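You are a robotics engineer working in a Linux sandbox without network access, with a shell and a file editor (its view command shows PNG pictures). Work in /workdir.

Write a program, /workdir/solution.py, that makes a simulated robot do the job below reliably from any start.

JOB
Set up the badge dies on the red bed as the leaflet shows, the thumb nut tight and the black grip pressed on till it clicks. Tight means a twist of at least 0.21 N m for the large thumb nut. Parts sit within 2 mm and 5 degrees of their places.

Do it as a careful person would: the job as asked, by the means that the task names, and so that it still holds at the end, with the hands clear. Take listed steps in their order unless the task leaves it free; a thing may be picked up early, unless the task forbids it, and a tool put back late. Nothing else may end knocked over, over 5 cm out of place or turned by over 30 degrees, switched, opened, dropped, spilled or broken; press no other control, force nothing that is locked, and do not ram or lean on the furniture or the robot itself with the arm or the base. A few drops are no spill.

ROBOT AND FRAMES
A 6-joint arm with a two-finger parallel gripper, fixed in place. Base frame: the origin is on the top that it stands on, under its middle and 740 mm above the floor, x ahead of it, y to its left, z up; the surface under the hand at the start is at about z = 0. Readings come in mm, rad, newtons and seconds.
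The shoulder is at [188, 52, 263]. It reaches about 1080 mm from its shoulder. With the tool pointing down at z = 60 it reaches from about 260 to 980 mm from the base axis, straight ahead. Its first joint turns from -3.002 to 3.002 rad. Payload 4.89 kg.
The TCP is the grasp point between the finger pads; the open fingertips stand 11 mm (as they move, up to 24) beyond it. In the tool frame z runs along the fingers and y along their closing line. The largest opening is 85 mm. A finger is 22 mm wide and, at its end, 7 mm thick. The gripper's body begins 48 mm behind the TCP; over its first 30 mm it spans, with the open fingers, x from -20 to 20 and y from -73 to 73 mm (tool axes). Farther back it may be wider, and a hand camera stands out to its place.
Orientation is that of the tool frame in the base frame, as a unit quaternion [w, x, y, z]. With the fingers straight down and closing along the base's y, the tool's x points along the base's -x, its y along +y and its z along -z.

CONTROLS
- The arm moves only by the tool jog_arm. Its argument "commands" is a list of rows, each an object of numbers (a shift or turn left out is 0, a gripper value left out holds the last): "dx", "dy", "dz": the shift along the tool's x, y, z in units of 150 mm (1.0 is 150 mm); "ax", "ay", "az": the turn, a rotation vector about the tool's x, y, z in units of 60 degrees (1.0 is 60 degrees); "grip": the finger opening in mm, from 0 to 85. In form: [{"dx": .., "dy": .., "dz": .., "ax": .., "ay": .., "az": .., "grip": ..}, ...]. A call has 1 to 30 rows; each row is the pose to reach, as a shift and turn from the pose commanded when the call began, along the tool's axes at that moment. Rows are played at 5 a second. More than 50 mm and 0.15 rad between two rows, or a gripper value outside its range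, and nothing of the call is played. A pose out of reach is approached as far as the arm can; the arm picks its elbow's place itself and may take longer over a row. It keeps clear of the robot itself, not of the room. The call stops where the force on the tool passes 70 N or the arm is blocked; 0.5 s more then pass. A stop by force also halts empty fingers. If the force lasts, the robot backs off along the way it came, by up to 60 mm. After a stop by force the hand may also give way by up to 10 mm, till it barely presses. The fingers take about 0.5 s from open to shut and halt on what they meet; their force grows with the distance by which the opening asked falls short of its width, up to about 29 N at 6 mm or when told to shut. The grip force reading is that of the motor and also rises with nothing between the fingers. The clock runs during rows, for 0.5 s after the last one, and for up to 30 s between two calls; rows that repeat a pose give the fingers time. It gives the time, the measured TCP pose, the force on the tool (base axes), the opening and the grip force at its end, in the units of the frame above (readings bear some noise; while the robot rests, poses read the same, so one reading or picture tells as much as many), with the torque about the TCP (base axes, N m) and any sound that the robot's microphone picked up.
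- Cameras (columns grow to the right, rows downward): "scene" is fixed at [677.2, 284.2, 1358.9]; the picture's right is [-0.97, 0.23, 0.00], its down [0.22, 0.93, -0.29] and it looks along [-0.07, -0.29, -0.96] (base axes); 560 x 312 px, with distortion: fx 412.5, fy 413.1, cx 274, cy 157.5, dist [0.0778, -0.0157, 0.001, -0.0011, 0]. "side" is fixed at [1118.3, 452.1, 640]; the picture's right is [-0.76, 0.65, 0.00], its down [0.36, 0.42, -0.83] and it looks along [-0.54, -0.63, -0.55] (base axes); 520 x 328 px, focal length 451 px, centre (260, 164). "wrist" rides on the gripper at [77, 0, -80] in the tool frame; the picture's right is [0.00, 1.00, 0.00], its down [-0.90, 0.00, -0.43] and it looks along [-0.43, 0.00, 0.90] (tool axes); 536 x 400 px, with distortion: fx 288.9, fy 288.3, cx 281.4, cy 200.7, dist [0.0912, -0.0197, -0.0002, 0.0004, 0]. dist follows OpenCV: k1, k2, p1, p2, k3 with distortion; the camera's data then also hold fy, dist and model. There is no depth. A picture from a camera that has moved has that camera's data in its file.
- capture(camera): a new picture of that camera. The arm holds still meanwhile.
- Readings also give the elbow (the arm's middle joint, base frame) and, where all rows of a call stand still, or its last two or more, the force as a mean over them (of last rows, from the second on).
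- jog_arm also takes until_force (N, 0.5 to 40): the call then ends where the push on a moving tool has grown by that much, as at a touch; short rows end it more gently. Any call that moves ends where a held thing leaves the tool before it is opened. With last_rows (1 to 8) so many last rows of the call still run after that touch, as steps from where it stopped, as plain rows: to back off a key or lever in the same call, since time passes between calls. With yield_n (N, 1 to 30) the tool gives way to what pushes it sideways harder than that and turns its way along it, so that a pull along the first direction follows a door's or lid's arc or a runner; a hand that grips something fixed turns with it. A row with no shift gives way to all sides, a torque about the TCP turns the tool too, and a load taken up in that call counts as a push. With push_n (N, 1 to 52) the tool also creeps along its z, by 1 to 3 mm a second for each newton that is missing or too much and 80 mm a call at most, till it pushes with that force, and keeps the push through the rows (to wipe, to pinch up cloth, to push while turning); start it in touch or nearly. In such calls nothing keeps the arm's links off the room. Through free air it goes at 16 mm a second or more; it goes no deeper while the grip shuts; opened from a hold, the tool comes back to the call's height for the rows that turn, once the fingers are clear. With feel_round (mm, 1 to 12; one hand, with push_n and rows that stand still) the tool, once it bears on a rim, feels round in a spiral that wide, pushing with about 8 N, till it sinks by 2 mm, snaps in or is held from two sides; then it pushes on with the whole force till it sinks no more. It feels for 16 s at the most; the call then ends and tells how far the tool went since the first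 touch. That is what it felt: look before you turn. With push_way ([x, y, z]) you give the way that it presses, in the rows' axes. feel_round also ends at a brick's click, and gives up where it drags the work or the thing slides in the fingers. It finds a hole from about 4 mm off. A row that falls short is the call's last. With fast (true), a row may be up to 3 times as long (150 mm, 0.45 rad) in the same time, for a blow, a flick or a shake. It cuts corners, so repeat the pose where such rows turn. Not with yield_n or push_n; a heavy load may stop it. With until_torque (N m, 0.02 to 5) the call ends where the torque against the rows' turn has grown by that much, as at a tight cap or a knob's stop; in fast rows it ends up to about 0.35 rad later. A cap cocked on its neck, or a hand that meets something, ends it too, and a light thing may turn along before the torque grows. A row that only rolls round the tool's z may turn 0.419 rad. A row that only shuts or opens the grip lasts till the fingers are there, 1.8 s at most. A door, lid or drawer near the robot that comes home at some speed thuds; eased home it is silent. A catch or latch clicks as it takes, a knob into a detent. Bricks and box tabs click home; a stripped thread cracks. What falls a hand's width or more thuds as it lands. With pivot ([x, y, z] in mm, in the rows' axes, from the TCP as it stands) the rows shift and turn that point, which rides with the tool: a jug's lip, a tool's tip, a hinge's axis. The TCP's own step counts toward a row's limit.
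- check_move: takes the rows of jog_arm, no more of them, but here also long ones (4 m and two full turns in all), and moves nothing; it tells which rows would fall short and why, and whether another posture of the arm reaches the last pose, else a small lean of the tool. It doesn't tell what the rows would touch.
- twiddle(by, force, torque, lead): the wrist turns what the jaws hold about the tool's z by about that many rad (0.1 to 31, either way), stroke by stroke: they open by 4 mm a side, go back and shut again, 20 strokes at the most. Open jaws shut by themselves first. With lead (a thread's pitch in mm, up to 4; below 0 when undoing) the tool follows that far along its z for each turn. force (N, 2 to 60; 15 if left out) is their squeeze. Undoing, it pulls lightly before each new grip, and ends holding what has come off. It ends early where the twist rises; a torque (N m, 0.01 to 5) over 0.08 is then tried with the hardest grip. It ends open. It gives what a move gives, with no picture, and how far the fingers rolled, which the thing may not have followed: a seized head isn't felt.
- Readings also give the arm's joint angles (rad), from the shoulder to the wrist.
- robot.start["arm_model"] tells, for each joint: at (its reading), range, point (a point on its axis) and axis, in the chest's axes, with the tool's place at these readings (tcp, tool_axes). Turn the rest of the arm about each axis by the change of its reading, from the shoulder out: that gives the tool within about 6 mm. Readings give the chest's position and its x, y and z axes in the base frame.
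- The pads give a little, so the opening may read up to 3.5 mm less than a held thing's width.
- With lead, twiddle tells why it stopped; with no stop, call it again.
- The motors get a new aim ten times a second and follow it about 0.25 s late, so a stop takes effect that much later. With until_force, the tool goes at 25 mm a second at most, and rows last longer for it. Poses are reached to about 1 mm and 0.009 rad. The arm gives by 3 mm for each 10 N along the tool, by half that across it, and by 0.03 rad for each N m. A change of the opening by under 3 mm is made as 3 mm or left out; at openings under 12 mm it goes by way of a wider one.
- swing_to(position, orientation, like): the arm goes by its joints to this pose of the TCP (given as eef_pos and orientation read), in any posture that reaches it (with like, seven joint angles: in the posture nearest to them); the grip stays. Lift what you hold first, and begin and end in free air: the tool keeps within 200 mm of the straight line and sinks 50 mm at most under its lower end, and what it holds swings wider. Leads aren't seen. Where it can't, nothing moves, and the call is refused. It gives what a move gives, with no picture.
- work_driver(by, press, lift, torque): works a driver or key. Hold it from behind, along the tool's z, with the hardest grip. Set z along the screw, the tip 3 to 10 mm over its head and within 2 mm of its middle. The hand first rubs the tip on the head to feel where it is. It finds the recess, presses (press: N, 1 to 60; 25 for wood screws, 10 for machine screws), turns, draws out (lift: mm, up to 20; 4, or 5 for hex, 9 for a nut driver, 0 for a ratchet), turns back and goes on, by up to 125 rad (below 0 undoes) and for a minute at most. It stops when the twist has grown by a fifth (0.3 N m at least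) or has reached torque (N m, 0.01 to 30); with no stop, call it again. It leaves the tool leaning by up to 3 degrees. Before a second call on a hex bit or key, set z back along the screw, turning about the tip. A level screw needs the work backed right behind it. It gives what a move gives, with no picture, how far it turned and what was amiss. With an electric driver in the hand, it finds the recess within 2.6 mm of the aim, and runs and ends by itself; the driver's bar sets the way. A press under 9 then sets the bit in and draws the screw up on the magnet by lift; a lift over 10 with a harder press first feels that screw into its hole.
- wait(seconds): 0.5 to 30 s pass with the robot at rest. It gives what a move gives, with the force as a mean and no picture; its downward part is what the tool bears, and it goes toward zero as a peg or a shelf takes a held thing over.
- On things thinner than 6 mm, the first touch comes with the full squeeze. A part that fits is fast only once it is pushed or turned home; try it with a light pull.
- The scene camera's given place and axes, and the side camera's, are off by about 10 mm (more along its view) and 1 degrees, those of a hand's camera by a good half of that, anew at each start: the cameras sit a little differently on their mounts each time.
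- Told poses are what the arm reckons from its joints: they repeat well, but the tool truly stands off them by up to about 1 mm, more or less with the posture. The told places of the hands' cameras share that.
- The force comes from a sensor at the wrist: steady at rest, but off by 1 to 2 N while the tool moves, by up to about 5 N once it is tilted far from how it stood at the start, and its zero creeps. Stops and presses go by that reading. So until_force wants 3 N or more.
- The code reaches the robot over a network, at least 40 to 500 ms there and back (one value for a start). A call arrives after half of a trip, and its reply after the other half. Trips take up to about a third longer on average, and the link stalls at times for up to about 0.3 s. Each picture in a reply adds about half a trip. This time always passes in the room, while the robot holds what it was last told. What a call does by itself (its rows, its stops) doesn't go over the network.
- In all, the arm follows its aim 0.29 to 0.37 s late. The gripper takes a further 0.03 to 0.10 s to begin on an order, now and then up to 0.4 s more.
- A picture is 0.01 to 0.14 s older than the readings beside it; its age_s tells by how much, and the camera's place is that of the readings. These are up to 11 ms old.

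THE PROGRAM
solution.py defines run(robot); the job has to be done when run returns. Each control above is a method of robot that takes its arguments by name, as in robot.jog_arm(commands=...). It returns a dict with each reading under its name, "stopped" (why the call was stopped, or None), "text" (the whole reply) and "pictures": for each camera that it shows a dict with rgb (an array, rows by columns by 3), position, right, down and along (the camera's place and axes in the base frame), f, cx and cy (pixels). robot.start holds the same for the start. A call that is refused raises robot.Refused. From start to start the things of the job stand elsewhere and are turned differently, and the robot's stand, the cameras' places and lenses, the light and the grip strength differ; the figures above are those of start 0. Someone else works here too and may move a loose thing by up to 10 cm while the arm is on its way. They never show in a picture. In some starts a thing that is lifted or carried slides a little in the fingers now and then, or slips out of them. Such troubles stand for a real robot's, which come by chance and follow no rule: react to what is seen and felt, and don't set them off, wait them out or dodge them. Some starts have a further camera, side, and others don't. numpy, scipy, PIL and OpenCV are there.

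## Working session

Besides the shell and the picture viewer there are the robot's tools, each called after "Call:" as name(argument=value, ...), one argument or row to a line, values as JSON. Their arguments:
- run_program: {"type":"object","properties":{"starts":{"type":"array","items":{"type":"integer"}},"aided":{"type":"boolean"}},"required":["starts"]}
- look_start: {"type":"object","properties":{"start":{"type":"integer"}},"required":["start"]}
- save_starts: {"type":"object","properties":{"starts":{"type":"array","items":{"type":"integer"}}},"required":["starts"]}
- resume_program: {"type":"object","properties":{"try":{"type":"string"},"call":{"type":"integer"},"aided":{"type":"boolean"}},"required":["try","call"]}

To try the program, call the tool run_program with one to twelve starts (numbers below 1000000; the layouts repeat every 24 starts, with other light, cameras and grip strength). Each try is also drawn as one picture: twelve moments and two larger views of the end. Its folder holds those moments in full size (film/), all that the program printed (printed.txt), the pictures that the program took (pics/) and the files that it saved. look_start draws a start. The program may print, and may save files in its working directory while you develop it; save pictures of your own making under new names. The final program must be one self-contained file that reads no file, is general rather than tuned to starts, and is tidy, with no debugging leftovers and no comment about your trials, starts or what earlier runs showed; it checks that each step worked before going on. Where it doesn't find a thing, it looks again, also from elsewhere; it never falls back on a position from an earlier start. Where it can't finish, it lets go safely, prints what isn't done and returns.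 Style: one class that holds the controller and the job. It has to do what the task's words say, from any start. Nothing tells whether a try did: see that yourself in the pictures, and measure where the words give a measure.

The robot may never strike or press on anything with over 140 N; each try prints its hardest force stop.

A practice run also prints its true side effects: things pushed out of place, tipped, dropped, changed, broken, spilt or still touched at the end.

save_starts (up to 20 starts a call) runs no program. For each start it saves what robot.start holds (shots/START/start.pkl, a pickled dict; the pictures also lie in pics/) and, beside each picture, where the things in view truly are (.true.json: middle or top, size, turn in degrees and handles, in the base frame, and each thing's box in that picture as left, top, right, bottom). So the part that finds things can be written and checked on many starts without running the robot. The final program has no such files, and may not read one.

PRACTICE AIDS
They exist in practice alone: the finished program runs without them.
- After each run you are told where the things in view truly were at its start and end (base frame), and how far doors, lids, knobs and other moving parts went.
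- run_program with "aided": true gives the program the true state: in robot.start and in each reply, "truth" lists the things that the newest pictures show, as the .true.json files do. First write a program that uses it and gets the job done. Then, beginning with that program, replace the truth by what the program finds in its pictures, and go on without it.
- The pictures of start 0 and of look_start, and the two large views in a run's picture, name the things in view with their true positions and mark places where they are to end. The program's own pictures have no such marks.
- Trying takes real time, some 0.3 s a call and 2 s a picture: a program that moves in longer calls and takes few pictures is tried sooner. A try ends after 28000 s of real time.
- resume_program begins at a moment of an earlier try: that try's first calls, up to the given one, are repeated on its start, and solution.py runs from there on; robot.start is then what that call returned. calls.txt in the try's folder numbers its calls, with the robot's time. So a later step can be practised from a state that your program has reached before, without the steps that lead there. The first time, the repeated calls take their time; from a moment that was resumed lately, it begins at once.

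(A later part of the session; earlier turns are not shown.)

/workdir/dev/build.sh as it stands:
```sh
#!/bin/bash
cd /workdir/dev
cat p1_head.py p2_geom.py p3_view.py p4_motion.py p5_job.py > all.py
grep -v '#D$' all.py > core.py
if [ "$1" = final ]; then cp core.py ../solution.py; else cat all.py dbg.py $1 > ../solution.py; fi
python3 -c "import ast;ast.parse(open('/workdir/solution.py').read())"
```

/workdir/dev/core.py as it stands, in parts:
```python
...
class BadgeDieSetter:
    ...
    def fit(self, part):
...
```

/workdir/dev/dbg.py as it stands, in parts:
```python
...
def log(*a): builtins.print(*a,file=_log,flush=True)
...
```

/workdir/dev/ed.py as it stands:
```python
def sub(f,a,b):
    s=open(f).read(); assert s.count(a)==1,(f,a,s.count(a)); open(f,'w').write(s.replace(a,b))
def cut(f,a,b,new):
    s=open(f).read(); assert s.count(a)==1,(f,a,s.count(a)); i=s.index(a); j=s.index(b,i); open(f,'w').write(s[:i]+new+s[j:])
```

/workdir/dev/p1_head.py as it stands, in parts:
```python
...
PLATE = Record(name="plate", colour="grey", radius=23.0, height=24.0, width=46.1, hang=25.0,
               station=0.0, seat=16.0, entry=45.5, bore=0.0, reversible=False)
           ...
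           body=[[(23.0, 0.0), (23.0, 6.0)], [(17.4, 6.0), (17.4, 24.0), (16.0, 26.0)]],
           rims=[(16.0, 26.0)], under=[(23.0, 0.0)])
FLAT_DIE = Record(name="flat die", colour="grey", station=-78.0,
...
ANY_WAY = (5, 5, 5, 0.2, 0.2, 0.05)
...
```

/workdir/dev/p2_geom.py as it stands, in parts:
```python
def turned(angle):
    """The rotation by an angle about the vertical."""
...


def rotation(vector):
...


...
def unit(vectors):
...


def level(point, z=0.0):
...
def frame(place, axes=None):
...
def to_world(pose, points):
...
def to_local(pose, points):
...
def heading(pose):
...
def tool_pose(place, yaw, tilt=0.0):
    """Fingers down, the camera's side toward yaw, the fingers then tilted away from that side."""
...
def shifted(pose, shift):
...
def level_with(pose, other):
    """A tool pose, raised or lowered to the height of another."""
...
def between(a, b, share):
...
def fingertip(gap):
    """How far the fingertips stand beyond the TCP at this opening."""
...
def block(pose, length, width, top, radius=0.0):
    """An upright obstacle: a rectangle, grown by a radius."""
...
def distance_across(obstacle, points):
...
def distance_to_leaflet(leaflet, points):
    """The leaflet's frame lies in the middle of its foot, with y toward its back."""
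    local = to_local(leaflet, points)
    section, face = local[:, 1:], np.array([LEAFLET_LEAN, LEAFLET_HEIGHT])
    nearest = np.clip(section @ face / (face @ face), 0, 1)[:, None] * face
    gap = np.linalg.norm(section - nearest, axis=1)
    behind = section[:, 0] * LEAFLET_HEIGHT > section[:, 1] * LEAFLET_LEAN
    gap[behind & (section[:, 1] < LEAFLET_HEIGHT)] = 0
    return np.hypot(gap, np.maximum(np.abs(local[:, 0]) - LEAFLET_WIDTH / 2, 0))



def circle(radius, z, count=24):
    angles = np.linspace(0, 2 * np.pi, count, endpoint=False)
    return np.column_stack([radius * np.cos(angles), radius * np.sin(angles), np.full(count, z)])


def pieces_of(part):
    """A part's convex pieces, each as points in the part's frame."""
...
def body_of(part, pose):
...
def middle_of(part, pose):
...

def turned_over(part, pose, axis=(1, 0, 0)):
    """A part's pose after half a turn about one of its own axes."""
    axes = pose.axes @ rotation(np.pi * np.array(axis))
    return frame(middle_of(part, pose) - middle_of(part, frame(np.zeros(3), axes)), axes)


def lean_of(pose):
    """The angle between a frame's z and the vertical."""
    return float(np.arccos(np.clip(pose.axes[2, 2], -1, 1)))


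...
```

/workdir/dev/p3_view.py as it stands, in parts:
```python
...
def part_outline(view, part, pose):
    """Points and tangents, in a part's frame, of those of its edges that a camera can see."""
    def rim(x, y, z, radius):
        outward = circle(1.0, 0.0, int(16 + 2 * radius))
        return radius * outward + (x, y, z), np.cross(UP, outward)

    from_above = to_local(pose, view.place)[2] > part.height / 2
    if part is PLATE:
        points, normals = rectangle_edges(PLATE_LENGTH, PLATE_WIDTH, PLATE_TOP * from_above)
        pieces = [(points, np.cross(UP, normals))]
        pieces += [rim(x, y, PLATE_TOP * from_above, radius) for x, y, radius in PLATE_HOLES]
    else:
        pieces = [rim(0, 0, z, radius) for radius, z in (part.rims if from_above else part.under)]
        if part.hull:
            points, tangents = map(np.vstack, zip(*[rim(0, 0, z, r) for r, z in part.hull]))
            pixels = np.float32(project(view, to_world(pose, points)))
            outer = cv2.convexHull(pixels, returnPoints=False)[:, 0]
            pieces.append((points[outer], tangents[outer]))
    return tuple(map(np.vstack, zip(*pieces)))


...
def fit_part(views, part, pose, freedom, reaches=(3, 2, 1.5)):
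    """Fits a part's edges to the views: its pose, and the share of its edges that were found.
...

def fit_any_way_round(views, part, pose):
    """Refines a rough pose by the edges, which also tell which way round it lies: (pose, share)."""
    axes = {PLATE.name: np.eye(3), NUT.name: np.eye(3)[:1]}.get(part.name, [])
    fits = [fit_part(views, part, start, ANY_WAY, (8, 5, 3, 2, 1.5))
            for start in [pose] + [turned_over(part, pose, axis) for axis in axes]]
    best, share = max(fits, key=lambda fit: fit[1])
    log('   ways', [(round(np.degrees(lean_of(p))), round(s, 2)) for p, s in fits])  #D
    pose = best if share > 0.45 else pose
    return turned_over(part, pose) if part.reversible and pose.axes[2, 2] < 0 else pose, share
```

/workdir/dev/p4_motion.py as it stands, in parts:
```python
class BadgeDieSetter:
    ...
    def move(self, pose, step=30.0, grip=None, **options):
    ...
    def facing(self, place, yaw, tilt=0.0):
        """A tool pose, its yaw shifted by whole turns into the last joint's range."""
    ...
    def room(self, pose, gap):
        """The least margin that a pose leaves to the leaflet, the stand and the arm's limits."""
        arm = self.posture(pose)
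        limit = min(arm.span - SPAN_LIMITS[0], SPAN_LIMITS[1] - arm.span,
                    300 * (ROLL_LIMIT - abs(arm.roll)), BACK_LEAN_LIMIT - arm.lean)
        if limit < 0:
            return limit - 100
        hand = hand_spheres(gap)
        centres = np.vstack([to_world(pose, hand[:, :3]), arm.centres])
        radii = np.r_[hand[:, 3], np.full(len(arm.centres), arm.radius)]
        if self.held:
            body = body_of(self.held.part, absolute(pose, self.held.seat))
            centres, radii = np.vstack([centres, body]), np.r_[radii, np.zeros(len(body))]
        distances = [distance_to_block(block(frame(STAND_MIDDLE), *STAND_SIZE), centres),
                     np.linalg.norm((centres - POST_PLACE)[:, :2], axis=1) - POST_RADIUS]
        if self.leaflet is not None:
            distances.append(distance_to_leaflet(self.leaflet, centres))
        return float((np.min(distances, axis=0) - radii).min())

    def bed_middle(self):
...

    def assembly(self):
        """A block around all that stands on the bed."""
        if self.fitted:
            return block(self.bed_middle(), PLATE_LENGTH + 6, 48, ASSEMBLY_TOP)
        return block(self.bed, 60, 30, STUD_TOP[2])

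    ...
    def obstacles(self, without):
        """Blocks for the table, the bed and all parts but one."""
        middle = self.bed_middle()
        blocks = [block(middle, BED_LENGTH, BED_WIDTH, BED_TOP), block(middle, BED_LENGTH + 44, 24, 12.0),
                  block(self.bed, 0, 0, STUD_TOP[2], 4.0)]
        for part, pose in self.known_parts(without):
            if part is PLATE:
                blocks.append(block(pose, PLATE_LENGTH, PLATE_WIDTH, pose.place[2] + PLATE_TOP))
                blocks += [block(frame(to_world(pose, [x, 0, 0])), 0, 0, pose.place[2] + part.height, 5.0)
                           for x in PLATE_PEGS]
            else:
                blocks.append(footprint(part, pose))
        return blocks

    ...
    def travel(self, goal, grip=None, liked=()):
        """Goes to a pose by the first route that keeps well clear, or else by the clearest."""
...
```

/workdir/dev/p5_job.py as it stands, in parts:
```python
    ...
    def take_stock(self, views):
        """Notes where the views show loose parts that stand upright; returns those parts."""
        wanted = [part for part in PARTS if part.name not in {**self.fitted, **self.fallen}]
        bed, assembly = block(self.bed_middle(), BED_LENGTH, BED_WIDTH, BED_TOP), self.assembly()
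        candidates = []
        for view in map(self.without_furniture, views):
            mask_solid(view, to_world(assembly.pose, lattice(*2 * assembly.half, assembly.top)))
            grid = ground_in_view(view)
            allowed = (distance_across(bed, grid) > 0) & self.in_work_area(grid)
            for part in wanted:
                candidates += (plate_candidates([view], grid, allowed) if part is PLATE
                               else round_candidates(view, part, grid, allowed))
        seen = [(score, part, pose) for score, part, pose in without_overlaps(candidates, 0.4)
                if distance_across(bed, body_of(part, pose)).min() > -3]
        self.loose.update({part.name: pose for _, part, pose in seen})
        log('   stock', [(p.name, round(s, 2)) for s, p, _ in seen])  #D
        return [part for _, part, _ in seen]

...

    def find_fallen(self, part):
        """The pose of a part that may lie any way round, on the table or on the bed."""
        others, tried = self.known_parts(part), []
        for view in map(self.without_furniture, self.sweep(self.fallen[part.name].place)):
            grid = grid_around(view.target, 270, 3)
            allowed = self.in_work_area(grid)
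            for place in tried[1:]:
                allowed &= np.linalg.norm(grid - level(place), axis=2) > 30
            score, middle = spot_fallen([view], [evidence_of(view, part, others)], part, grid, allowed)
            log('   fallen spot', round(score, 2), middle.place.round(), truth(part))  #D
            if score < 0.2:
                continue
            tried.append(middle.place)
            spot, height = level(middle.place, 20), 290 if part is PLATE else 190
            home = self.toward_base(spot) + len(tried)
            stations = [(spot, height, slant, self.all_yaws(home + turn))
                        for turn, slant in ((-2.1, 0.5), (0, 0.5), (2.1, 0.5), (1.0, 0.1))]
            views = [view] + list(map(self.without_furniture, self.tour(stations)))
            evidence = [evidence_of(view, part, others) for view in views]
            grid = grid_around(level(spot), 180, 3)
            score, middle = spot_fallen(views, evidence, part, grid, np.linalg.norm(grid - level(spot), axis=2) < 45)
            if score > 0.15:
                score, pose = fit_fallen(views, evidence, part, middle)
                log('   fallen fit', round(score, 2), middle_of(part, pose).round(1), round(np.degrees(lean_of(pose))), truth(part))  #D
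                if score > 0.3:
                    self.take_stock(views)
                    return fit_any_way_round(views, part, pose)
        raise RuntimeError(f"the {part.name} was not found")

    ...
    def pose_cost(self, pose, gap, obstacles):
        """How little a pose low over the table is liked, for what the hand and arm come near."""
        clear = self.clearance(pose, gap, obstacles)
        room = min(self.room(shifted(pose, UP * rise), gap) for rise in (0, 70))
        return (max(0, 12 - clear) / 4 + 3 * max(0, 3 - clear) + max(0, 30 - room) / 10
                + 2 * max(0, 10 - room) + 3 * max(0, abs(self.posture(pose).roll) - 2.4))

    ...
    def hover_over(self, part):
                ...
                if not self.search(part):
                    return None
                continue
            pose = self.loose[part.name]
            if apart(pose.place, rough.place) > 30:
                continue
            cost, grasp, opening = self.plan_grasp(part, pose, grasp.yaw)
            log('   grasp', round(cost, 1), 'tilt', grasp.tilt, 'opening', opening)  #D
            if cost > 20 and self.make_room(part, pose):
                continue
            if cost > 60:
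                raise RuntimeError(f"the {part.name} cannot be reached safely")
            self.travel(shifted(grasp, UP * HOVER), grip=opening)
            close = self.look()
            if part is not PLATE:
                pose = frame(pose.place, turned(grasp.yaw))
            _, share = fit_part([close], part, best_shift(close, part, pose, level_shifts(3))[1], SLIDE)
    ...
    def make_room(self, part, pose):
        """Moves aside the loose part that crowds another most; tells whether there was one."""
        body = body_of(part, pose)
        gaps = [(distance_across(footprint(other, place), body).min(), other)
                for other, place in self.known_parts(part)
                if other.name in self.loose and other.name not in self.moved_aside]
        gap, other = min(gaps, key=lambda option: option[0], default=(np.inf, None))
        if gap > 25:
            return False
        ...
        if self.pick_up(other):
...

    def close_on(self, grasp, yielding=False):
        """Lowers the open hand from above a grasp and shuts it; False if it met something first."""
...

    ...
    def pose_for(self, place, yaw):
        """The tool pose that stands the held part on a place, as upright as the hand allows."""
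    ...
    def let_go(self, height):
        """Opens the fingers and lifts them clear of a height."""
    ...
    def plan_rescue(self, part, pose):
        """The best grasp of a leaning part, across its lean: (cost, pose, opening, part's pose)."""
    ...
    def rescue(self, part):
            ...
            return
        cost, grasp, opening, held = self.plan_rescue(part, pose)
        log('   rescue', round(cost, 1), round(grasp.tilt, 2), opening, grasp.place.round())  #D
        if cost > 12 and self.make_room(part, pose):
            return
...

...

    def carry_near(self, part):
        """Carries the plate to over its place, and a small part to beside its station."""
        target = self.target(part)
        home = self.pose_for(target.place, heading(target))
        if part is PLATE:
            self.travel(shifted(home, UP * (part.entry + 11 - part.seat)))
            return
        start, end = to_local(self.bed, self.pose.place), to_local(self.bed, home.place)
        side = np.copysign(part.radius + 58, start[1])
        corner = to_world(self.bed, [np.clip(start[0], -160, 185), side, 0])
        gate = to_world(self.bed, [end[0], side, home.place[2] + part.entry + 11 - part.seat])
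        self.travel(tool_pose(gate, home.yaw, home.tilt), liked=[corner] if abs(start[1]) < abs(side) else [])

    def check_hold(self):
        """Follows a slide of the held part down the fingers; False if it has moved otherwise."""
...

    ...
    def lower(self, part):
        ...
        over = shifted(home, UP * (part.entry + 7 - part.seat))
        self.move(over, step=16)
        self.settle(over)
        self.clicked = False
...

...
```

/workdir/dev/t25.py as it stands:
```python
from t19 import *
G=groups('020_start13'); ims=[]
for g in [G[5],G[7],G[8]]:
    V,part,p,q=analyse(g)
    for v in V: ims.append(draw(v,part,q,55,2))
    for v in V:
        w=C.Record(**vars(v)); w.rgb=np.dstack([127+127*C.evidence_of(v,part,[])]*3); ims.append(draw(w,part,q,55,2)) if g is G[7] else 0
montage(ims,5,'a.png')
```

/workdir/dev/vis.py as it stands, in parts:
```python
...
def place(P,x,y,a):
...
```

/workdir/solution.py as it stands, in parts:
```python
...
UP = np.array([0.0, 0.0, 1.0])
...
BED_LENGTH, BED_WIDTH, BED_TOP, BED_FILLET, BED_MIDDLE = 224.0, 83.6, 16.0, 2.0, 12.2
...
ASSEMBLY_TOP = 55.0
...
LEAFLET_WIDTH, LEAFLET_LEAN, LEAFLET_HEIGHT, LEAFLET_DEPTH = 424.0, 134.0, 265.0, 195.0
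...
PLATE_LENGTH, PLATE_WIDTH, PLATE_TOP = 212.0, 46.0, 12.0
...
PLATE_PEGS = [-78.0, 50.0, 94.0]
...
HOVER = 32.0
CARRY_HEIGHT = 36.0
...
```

View /workdir/dev/a.png

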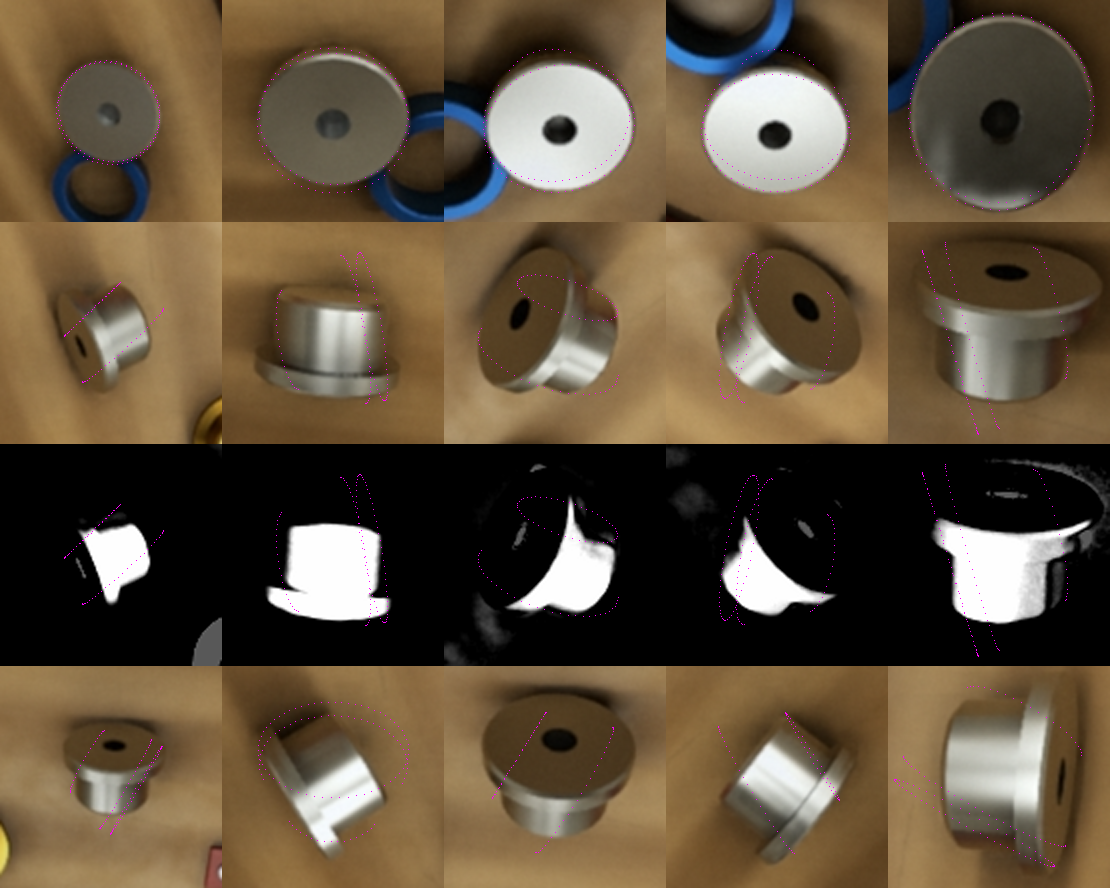

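```bash
cd /workdir/dev && python3 - <<'E'
from ed import *
sub('p1_head.py','under=[(23.0, 0.0)])','under=[(5.2, 0.0)])')
sub('p3_view.py','''            points, tangents = map(np.vstack, zip(*[rim(0, 0, z, r) for r, z in part.hull]))
''','''            hull = part.hull if from_above else part.hull + part.under
            points, tangents = map(np.vstack, zip(*[rim(0, 0, z, r) for r, z in hull]))
''')
sub('p1_head.py','under=[(5.2, 0.0)])','under=[(23.0, 0.0), (5.2, 0.0)])')
cut('p2_geom.py','def turned_over(','def lean_of(','''def reoriented(part, pose, axes):
    """A part's pose with other axes, but with its middle in the same place."""
    return frame(middle_of(part, pose) - middle_of(part, frame(np.zeros(3), axes)), axes)


def turned_over(part, pose, axis=(1, 0, 0)):
    """A part's pose after half a turn about one of its own axes."""
    return reoriented(part, pose, pose.axes @ rotation(np.pi * np.array(axis)))


''')
s=open('p3_view.py').read(); i=s.index('def fit_any_way_round(')
open('p3_view.py','w').write(s[:i]+'''def fit_any_way_round(views, part, rough):
    """Refines a rough pose by the edges, which also tell which way round it lies: (pose, share)."""
    def refined(starts):
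        return [fit_part(views, part, start, ANY_WAY, (8, 5, 3, 2, 1.5)) for start in starts]

    flips = np.eye(3)[:3 if part is PLATE else 1]
    fits = refined([rough] + [turned_over(part, rough, axis) for axis in flips])
    if max(share for _, share in fits) < 0.65:
        fits += refined(reoriented(part, rough, turned(turn) @ rough.axes)
                        for turn in np.radians(np.arange(30, 360, 30)))
    pose, share = max(fits, key=lambda fit: fit[1])
    log('   ways', [(round(np.degrees(lean_of(p))), round(s, 2)) for p, s in fits])  #D
    return turned_over(part, pose) if part.reversible and pose.axes[2, 2] < 0 else pose, share

''')
E
./build.sh; time python3 t25.py; python3 t19.py | awk '{print $1,$2,$3,$4,$5,$6,$7,$8,"...",$(NF-8),$(NF-7),$(NF-6),$(NF-5),$(NF-4),$(NF-2),$NF}'
```

```text
235 flat die T [669.0, -229.0, 13.0] 180 first 0.98 4 spot 0.77 sil 0.72 [ 669.5 -229.5   13.5] 177  -> [ 669.08 -229.5    12.56] 180 share 0.74 low -0.5
279 flat die T [776.0, -159.0, 20.0] 107 first 0.36 4 spot 0.33 sil -0.11 [ 776.  -158.    21.5] 96  -> [ 775.7  -159.36   20.19] 106 share 0.69 low -0.0
289 flat die T [776.0, -159.0, 20.0] 107 first 0.3 7 spot 0.35 sil -0.01 [ 776.  -157.    20.5] 101  -> [ 775.89 -159.31   20.93] 107 share 0.66 low 1.1
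54 nylon collar T [580.0, -173.0, 39.0] 90 ... 580.22 -173.41 40.4 ] 89 0.8 29.3
37 plate T [527.0, -319.0, 16.0] 180 first ... [ 526.91 -318.85 22.59] 180 1.0 16.3
57 plate T [591.0, -64.0, 10.0] 179 first ... [591.52 -64.01 16.8 ] 179 0.99 8.8
38 plate T [595.0, -232.0, 11.0] 152 first ... [ 595.13 -229.69 17.05] 152 0.98 0.7
60 plate T [597.0, 49.0, 11.0] 156 first ... -> [598.1 46.08 16.52] 156 0.94 0.2
42 plate T [499.0, -147.0, 28.0] 0 first ... [ 498.88 -147.42 23.16] 0 0.93 16.8
64 plate T [555.0, -63.0, 12.0] 0 first ... [554.81 -63.16 6.9 ] 1 0.98 0.5
106 nylon collar T [531.0, -253.0, 11.0] 90 ... [ 530.97 -252.82 12.45] 90 0.74 1.4
124 nylon collar T [531.0, -253.0, 11.0] 90 ... [ 530.85 -252.91 11.94] 90 0.79 1.0
142 nylon collar T [531.0, -253.0, 11.0] 90 ... [ 530.84 -252.73 12.11] 90 0.77 1.1
167 nylon collar T [561.0, -285.0, 6.0] 0 ... [ 560.97 -284.88 6.37] 1 0.86 0.6
248 thumb nut T [522.0, -180.0, 47.0] 180 ... [ 521.83 -179.61 44.09] 2 0.68 36.3
270 thumb nut T [522.0, -180.0, 47.0] 180 ... [ 521.46 -181.26 48.05] 47 0.34 34.3
292 thumb nut T [522.0, -180.0, 47.0] 180 ... [ 521.7 -179.73 47.22] 178 0.69 39.3
37 plate T [396.0, -381.0, 12.0] 0 first ... [ 396.34 -380.61 6.89] 1 1.0 0.6
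83 nylon collar T [540.0, -300.0, 22.0] 0 ... [ 540.53 -299.59 21.99] 1 0.97 16.4
103 nylon collar T [519.0, -363.0, 6.0] 0 ... 519.26 -362.91 5.6 ] 1 0.95 -0.1
147 thumb nut T [539.0, -316.0, 15.0] 145 ... [ 539.11 -315.83 15.42] 145 0.9 0.9
168 thumb nut T [501.0, -364.0, 8.0] 0 ... [ 500.8 -363.81 7.89] 1 0.91 0.2
215 flat die T [623.0, -174.0, 13.0] 0 ... [ 623.32 -173.79 13.88] 0 0.98 0.8
236 flat die T [613.0, -185.0, 13.0] 0 ... [ 613.38 -184.93 13.92] 0 0.98 0.8
280 cupped die T [573.0, -196.0, 13.0] 0 ... [ 573.46 -196.02 13.88] 0 0.8 0.8
323 blue ring T [609.0, -319.0, 18.0] 29 ... [ 608.82 -318.65 18.09] 29 0.82 -0.4
343 blue ring T [713.0, -350.0, 8.0] 0 ... 713.16 -350.2 7.8 ] 0 0.96 -0.2
389 green ring T [495.0, -179.0, 8.0] 180 ... [ 495.4 -179.44 7.85] 0 0.99 -0.3
461 black grip T [322.0, -310.0, 13.0] 0 ... [ 321.72 -310.05 13.37] 0 0.82 0.3
57 nylon collar T [587.0, -70.0, 11.0] 90 ... -> [586.64 -70.05 11.77] 86 0.76 0.5
81 nylon collar T [580.0, -24.0, 6.0] 0 ... -> [580.03 -23.91 5.97] 0 0.92 0.4
128 thumb nut T [634.0, -43.0, 8.0] 180 ... -> [634.05 -43.62 8.05] 180 0.87 0.4
148 thumb nut T [636.0, -10.0, 15.0] 90 ... -> [636.46 -9.93 15.62] 90 0.84 0.8
168 thumb nut T [644.0, -11.0, 8.0] 0 ... -> [643.78 -11.35 7.93] 1 0.94 0.3
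235 flat die T [669.0, -229.0, 13.0] 180 ... [ 669.08 -229.5 12.56] 180 0.74 -0.5
279 flat die T [776.0, -159.0, 20.0] 107 ... [ 775.7 -159.36 20.19] 106 0.69 -0.0
289 flat die T [776.0, -159.0, 20.0] 107 ... [ 775.89 -159.31 20.93] 107 0.66 1.1
301 flat die T [776.0, -159.0, 20.0] 107 ... [ 775.82 -159.58 20.81] 106 0.58 0.6
34 plate T [461.0, -111.0, 12.0] 0 first ... [ 461.25 -111.42 6.78] 1 0.94 0.3
real	0m4.642s
user	0m4.766s
sys	0m0.072s
```

View /workdir/dev/a.png

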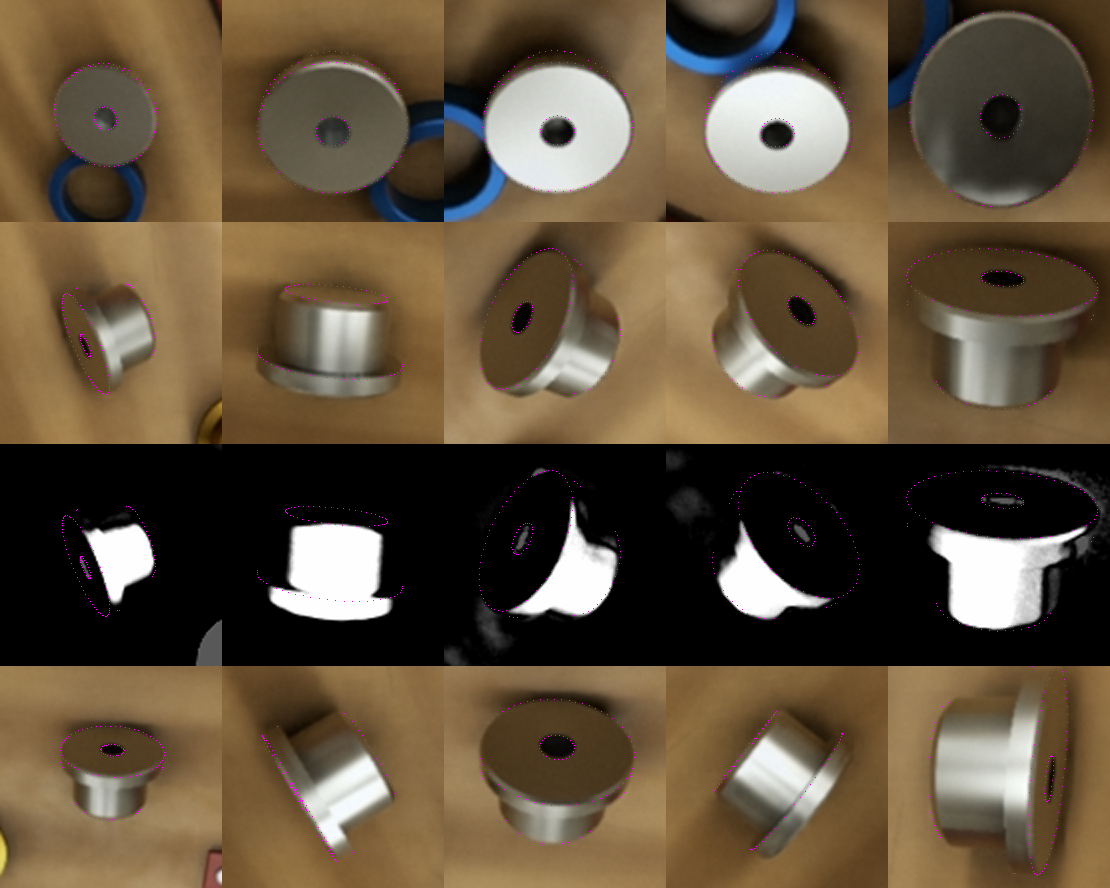

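```bash
cd /workdir/dev && python3 - <<'E'
from ed import *
sub('p2_geom.py','''- LEAFLET_WIDTH / 2, 0))



def circle''','''- LEAFLET_WIDTH / 2, 0))


def distance_to_walls(leaflet, points):
    """A wall may stand behind the robot, and right behind the leaflet, if not quite square to it."""
    x, y, _ = to_local(leaflet, points).T
    return np.minimum(points[:, 0], LEAFLET_DEPTH - 0.3 * np.maximum(abs(x) - LEAFLET_WIDTH / 2, 0) - y)


def circle''')
sub('p4_motion.py','''        """The least margin that a pose leaves to the leaflet, the stand and the arm's limits."""''','''        """The least margin that a pose leaves to the furniture and to the arm's limits."""''')
sub('p4_motion.py','''            distances.append(distance_to_leaflet(self.leaflet, centres))
''','''            walls = distance_to_walls(self.leaflet, centres)
            walls[len(hand):] = np.inf
            distances += [distance_to_leaflet(self.leaflet, centres), walls]
''')
sub('p4_motion.py','''    def assembly(self):''','''    def bed_block(self):
        return block(self.bed_middle(), BED_LENGTH, BED_WIDTH, BED_TOP)

    def assembly(self):''')
sub('p4_motion.py','''        """Blocks for the table, the bed and all parts but one."""
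        middle = self.bed_middle()
        blocks = [block(middle, BED_LENGTH, BED_WIDTH, BED_TOP), block(middle, BED_LENGTH + 44, 24, 12.0),
''','''        """Blocks for the bed, its lugs, its stud and all parts but one."""
        blocks = [self.bed_block(), block(self.bed_middle(), BED_LENGTH + 44, 24, 12.0),
''')
sub('p5_job.py','bed, assembly = block(self.bed_middle(), BED_LENGTH, BED_WIDTH, BED_TOP), self.assembly()','bed, assembly = self.bed_block(), self.assembly()')
sub('p5_job.py','''    def find_fallen(self, part):''','''    def could_rest(self, part, pose):
        """Whether there is something under a pose for the part to lie on."""
        body = body_of(part, pose)
        tops = [obstacle.top for obstacle in self.obstacles(part)
                if distance_across(obstacle, body).min() < 5]
        return -4 < body[:, 2].min() < max(tops, default=0) + 4

    def find_fallen(self, part):''')
sub('p5_job.py','''                if score > 0.3:
                    self.take_stock(views)
                    return fit_any_way_round(views, part, pose)
''','''                pose, share = fit_any_way_round(views, part, pose)
                if share > 0.5 and self.could_rest(part, pose):
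                    self.take_stock(views)
                    return pose
''')
sub('p5_job.py','290 if part is PLATE else 190','290 if part is PLATE else 200')
sub('p5_job.py','+ 3 * max(0, 3 - clear)','+ 8 * max(0, 3 - clear)')
sub('p5_job.py','''        """Moves aside the loose part that crowds another most; tells whether there was one."""
        body = body_of(part, pose)
''','''        """Gets a part clear of what crowds it; tells whether there was such a thing."""
        body = body_of(part, pose)
        if part is PLATE and distance_across(self.bed_block(), body).min() < 15:
            self.draw_plate_clear(pose)
            return True
''')
sub('p5_job.py','''    def close_on(self, grasp''','''    def draw_plate_clear(self, pose):
        """Takes the plate by its middle peg and draws it away from the bed."""
        peg = to_world(pose, [PLATE_PEGS[1], 0, PLATE_TOP + 2 + fingertip(10)])
        grasps = [self.facing(peg, yaw, np.arctan2(pose.axes[:, 2] @ turned(yaw)[:, 0], pose.axes[2, 2]))
                  for yaw in heading(pose) + np.array([0.5, -0.5]) * np.pi]
        grasp = max(grasps, key=lambda grasp: self.room(grasp, 26))
        along = np.clip(to_local(self.bed_middle(), pose.place)[0], -70, 70)
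        away = unit(level(pose.place - to_world(self.bed_middle(), [along, 0, 0])))
        log('   DRAW CLEAR', round(grasp.tilt, 2), away.round(2))  #D
        self.travel(shifted(grasp, UP * HOVER), grip=26)
        if self.close_on(grasp, yielding=True):
            self.move(shifted(self.pose, 35 * away), step=5, until_force=20)
            log('   drawn', self.gap, self.reply['stopped'])  #D
            self.let_go(ASSEMBLY_TOP)

    def close_on(self, grasp''')
sub('p5_job.py','''        cost, grasp, opening, held = self.plan_rescue(part, pose)
''','''        if part is PLATE and lean_of(pose) > 1.2:
            raise RuntimeError("the plate has fallen over")
        cost, grasp, opening, held = self.plan_rescue(part, pose)
''')
sub('p5_job.py','if cost > 12 and self.make_room','if cost > 20 and self.make_room')
cut('p5_job.py','    def carry_near(','    def check_hold(','''    def carry_near(self, part):
        """Carries the held part low over the table to beside its station."""
        target = self.target(part)
        home = self.pose_for(level(target.place, CARRY_HEIGHT), heading(target))
        start, end = to_local(self.bed, self.pose.place), to_local(self.bed, home.place)
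        side = np.copysign(part.radius + 60, start[1])
        corner = to_world(self.bed, [np.clip(start[0], -160, 185), side, 0])
        self.travel(tool_pose(to_world(self.bed, [end[0], side, end[2]]), home.yaw, home.tilt),
                    liked=[corner] if abs(start[1]) < abs(side) else [])

''')
sub('p5_job.py','''        self.move(over, step=16)
''','''        self.move(level_with(between(self.pose, over, 0.25), over), step=16)
        self.move(over, step=16)
''')
E
./build.sh final; wc -l ../solution.py; grep -n 'log(\|truth' ../solution.py
```

```text
1630 ../solution.py
285:    logs = np.log(cv2.GaussianBlur(rgb, (0, 0), 0.6) + 8)
```

Call:
run_program(
  starts=[48,51],
)

```text
start 48: the program ran to its end; ended at 608 s after 261 calls; force stops 0; side effects: none; picture: runs/021_start48/film.png
truly, at the start (base frame, mm): die plate middle [503.0, -287.0, 12.0], turned 19.0 degrees; nylon collar middle [701.0, -260.0, 6.0], turned 95.0 degrees; flat die middle [337.0, -214.0, 13.0], turned 134.0 degrees; blue die ring middle [745.0, -93.0, 8.0], turned -92.0 degrees; cupped die middle [832.0, -364.0, 13.0], turned -19.0 degrees; green die ring middle [571.0, -66.0, 8.0], turned 117.0 degrees; large thumb nut middle [836.0, -31.0, 8.0], turned -16.0 degrees; plate grip middle [431.0, -69.0, 13.0], turned 178.0 degrees; leaflet middle [547.0, -479.0, 133.0], turned -177.0 degrees; bead tube middle [12.0, -390.0, 37.0], turned 162.0 degrees; paint bottle middle [-17.0, -509.0, 47.0], turned -155.0 degrees
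truly, at the end (base frame, mm): die plate middle [567.0, -159.0, 28.0], turned 179.0 degrees; nylon collar middle [581.0, -160.0, 34.0], turned 96.0 degrees; flat die middle [645.0, -161.0, 41.0], turned 134.0 degrees; blue die ring middle [646.0, -161.0, 42.0], turned -92.0 degrees; cupped die middle [517.0, -158.0, 41.0], turned -19.0 degrees; green die ring middle [517.0, -158.0, 42.0], turned 73.0 degrees; large thumb nut middle [581.0, -159.0, 47.0], turned -56.0 degrees; plate grip middle [473.0, -158.0, 41.0], turned 178.0 degrees; leaflet middle [547.0, -479.0, 133.0], turned -177.0 degrees

start 51: the program ran to its end; ended at 430 s after 194 calls; force stops 0; side effects: none; picture: runs/021_start51/film.png
truly, at the start (base frame, mm): die plate middle [396.0, -382.0, 12.0], turned -9.0 degrees; nylon collar middle [826.0, -367.0, 6.0], turned -46.0 degrees; flat die middle [493.0, -135.0, 13.0], turned 20.0 degrees; blue die ring middle [607.0, -367.0, 8.0], turned 32.0 degrees; cupped die middle [762.0, -174.0, 13.0], turned -47.0 degrees; green die ring middle [358.0, -171.0, 8.0], turned 59.0 degrees; large thumb nut middle [773.0, -295.0, 8.0], turned 137.0 degrees; plate grip middle [322.0, -309.0, 13.0], turned 124.0 degrees
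truly, at the end (base frame, mm): die plate middle [532.0, -258.0, 28.0], turned 175.0 degrees; nylon collar middle [546.0, -259.0, 34.0], turned -47.0 degrees; flat die middle [610.0, -265.0, 41.0], turned 20.0 degrees; blue die ring middle [609.0, -265.0, 42.0], turned 32.0 degrees; cupped die middle [482.0, -254.0, 41.0], turned -47.0 degrees; green die ring middle [482.0, -254.0, 42.0], turned 60.0 degrees; large thumb nut middle [546.0, -259.0, 47.0], turned 98.0 degrees; plate grip middle [438.0, -250.0, 41.0], turned 124.0 degrees; leaflet middle [558.0, -566.0, 133.0], turned 179.0 degrees
```

```bash
cd /workdir/dev && cp ../solution.py good_021.py && ./build.sh
```

```text
(no output)
```

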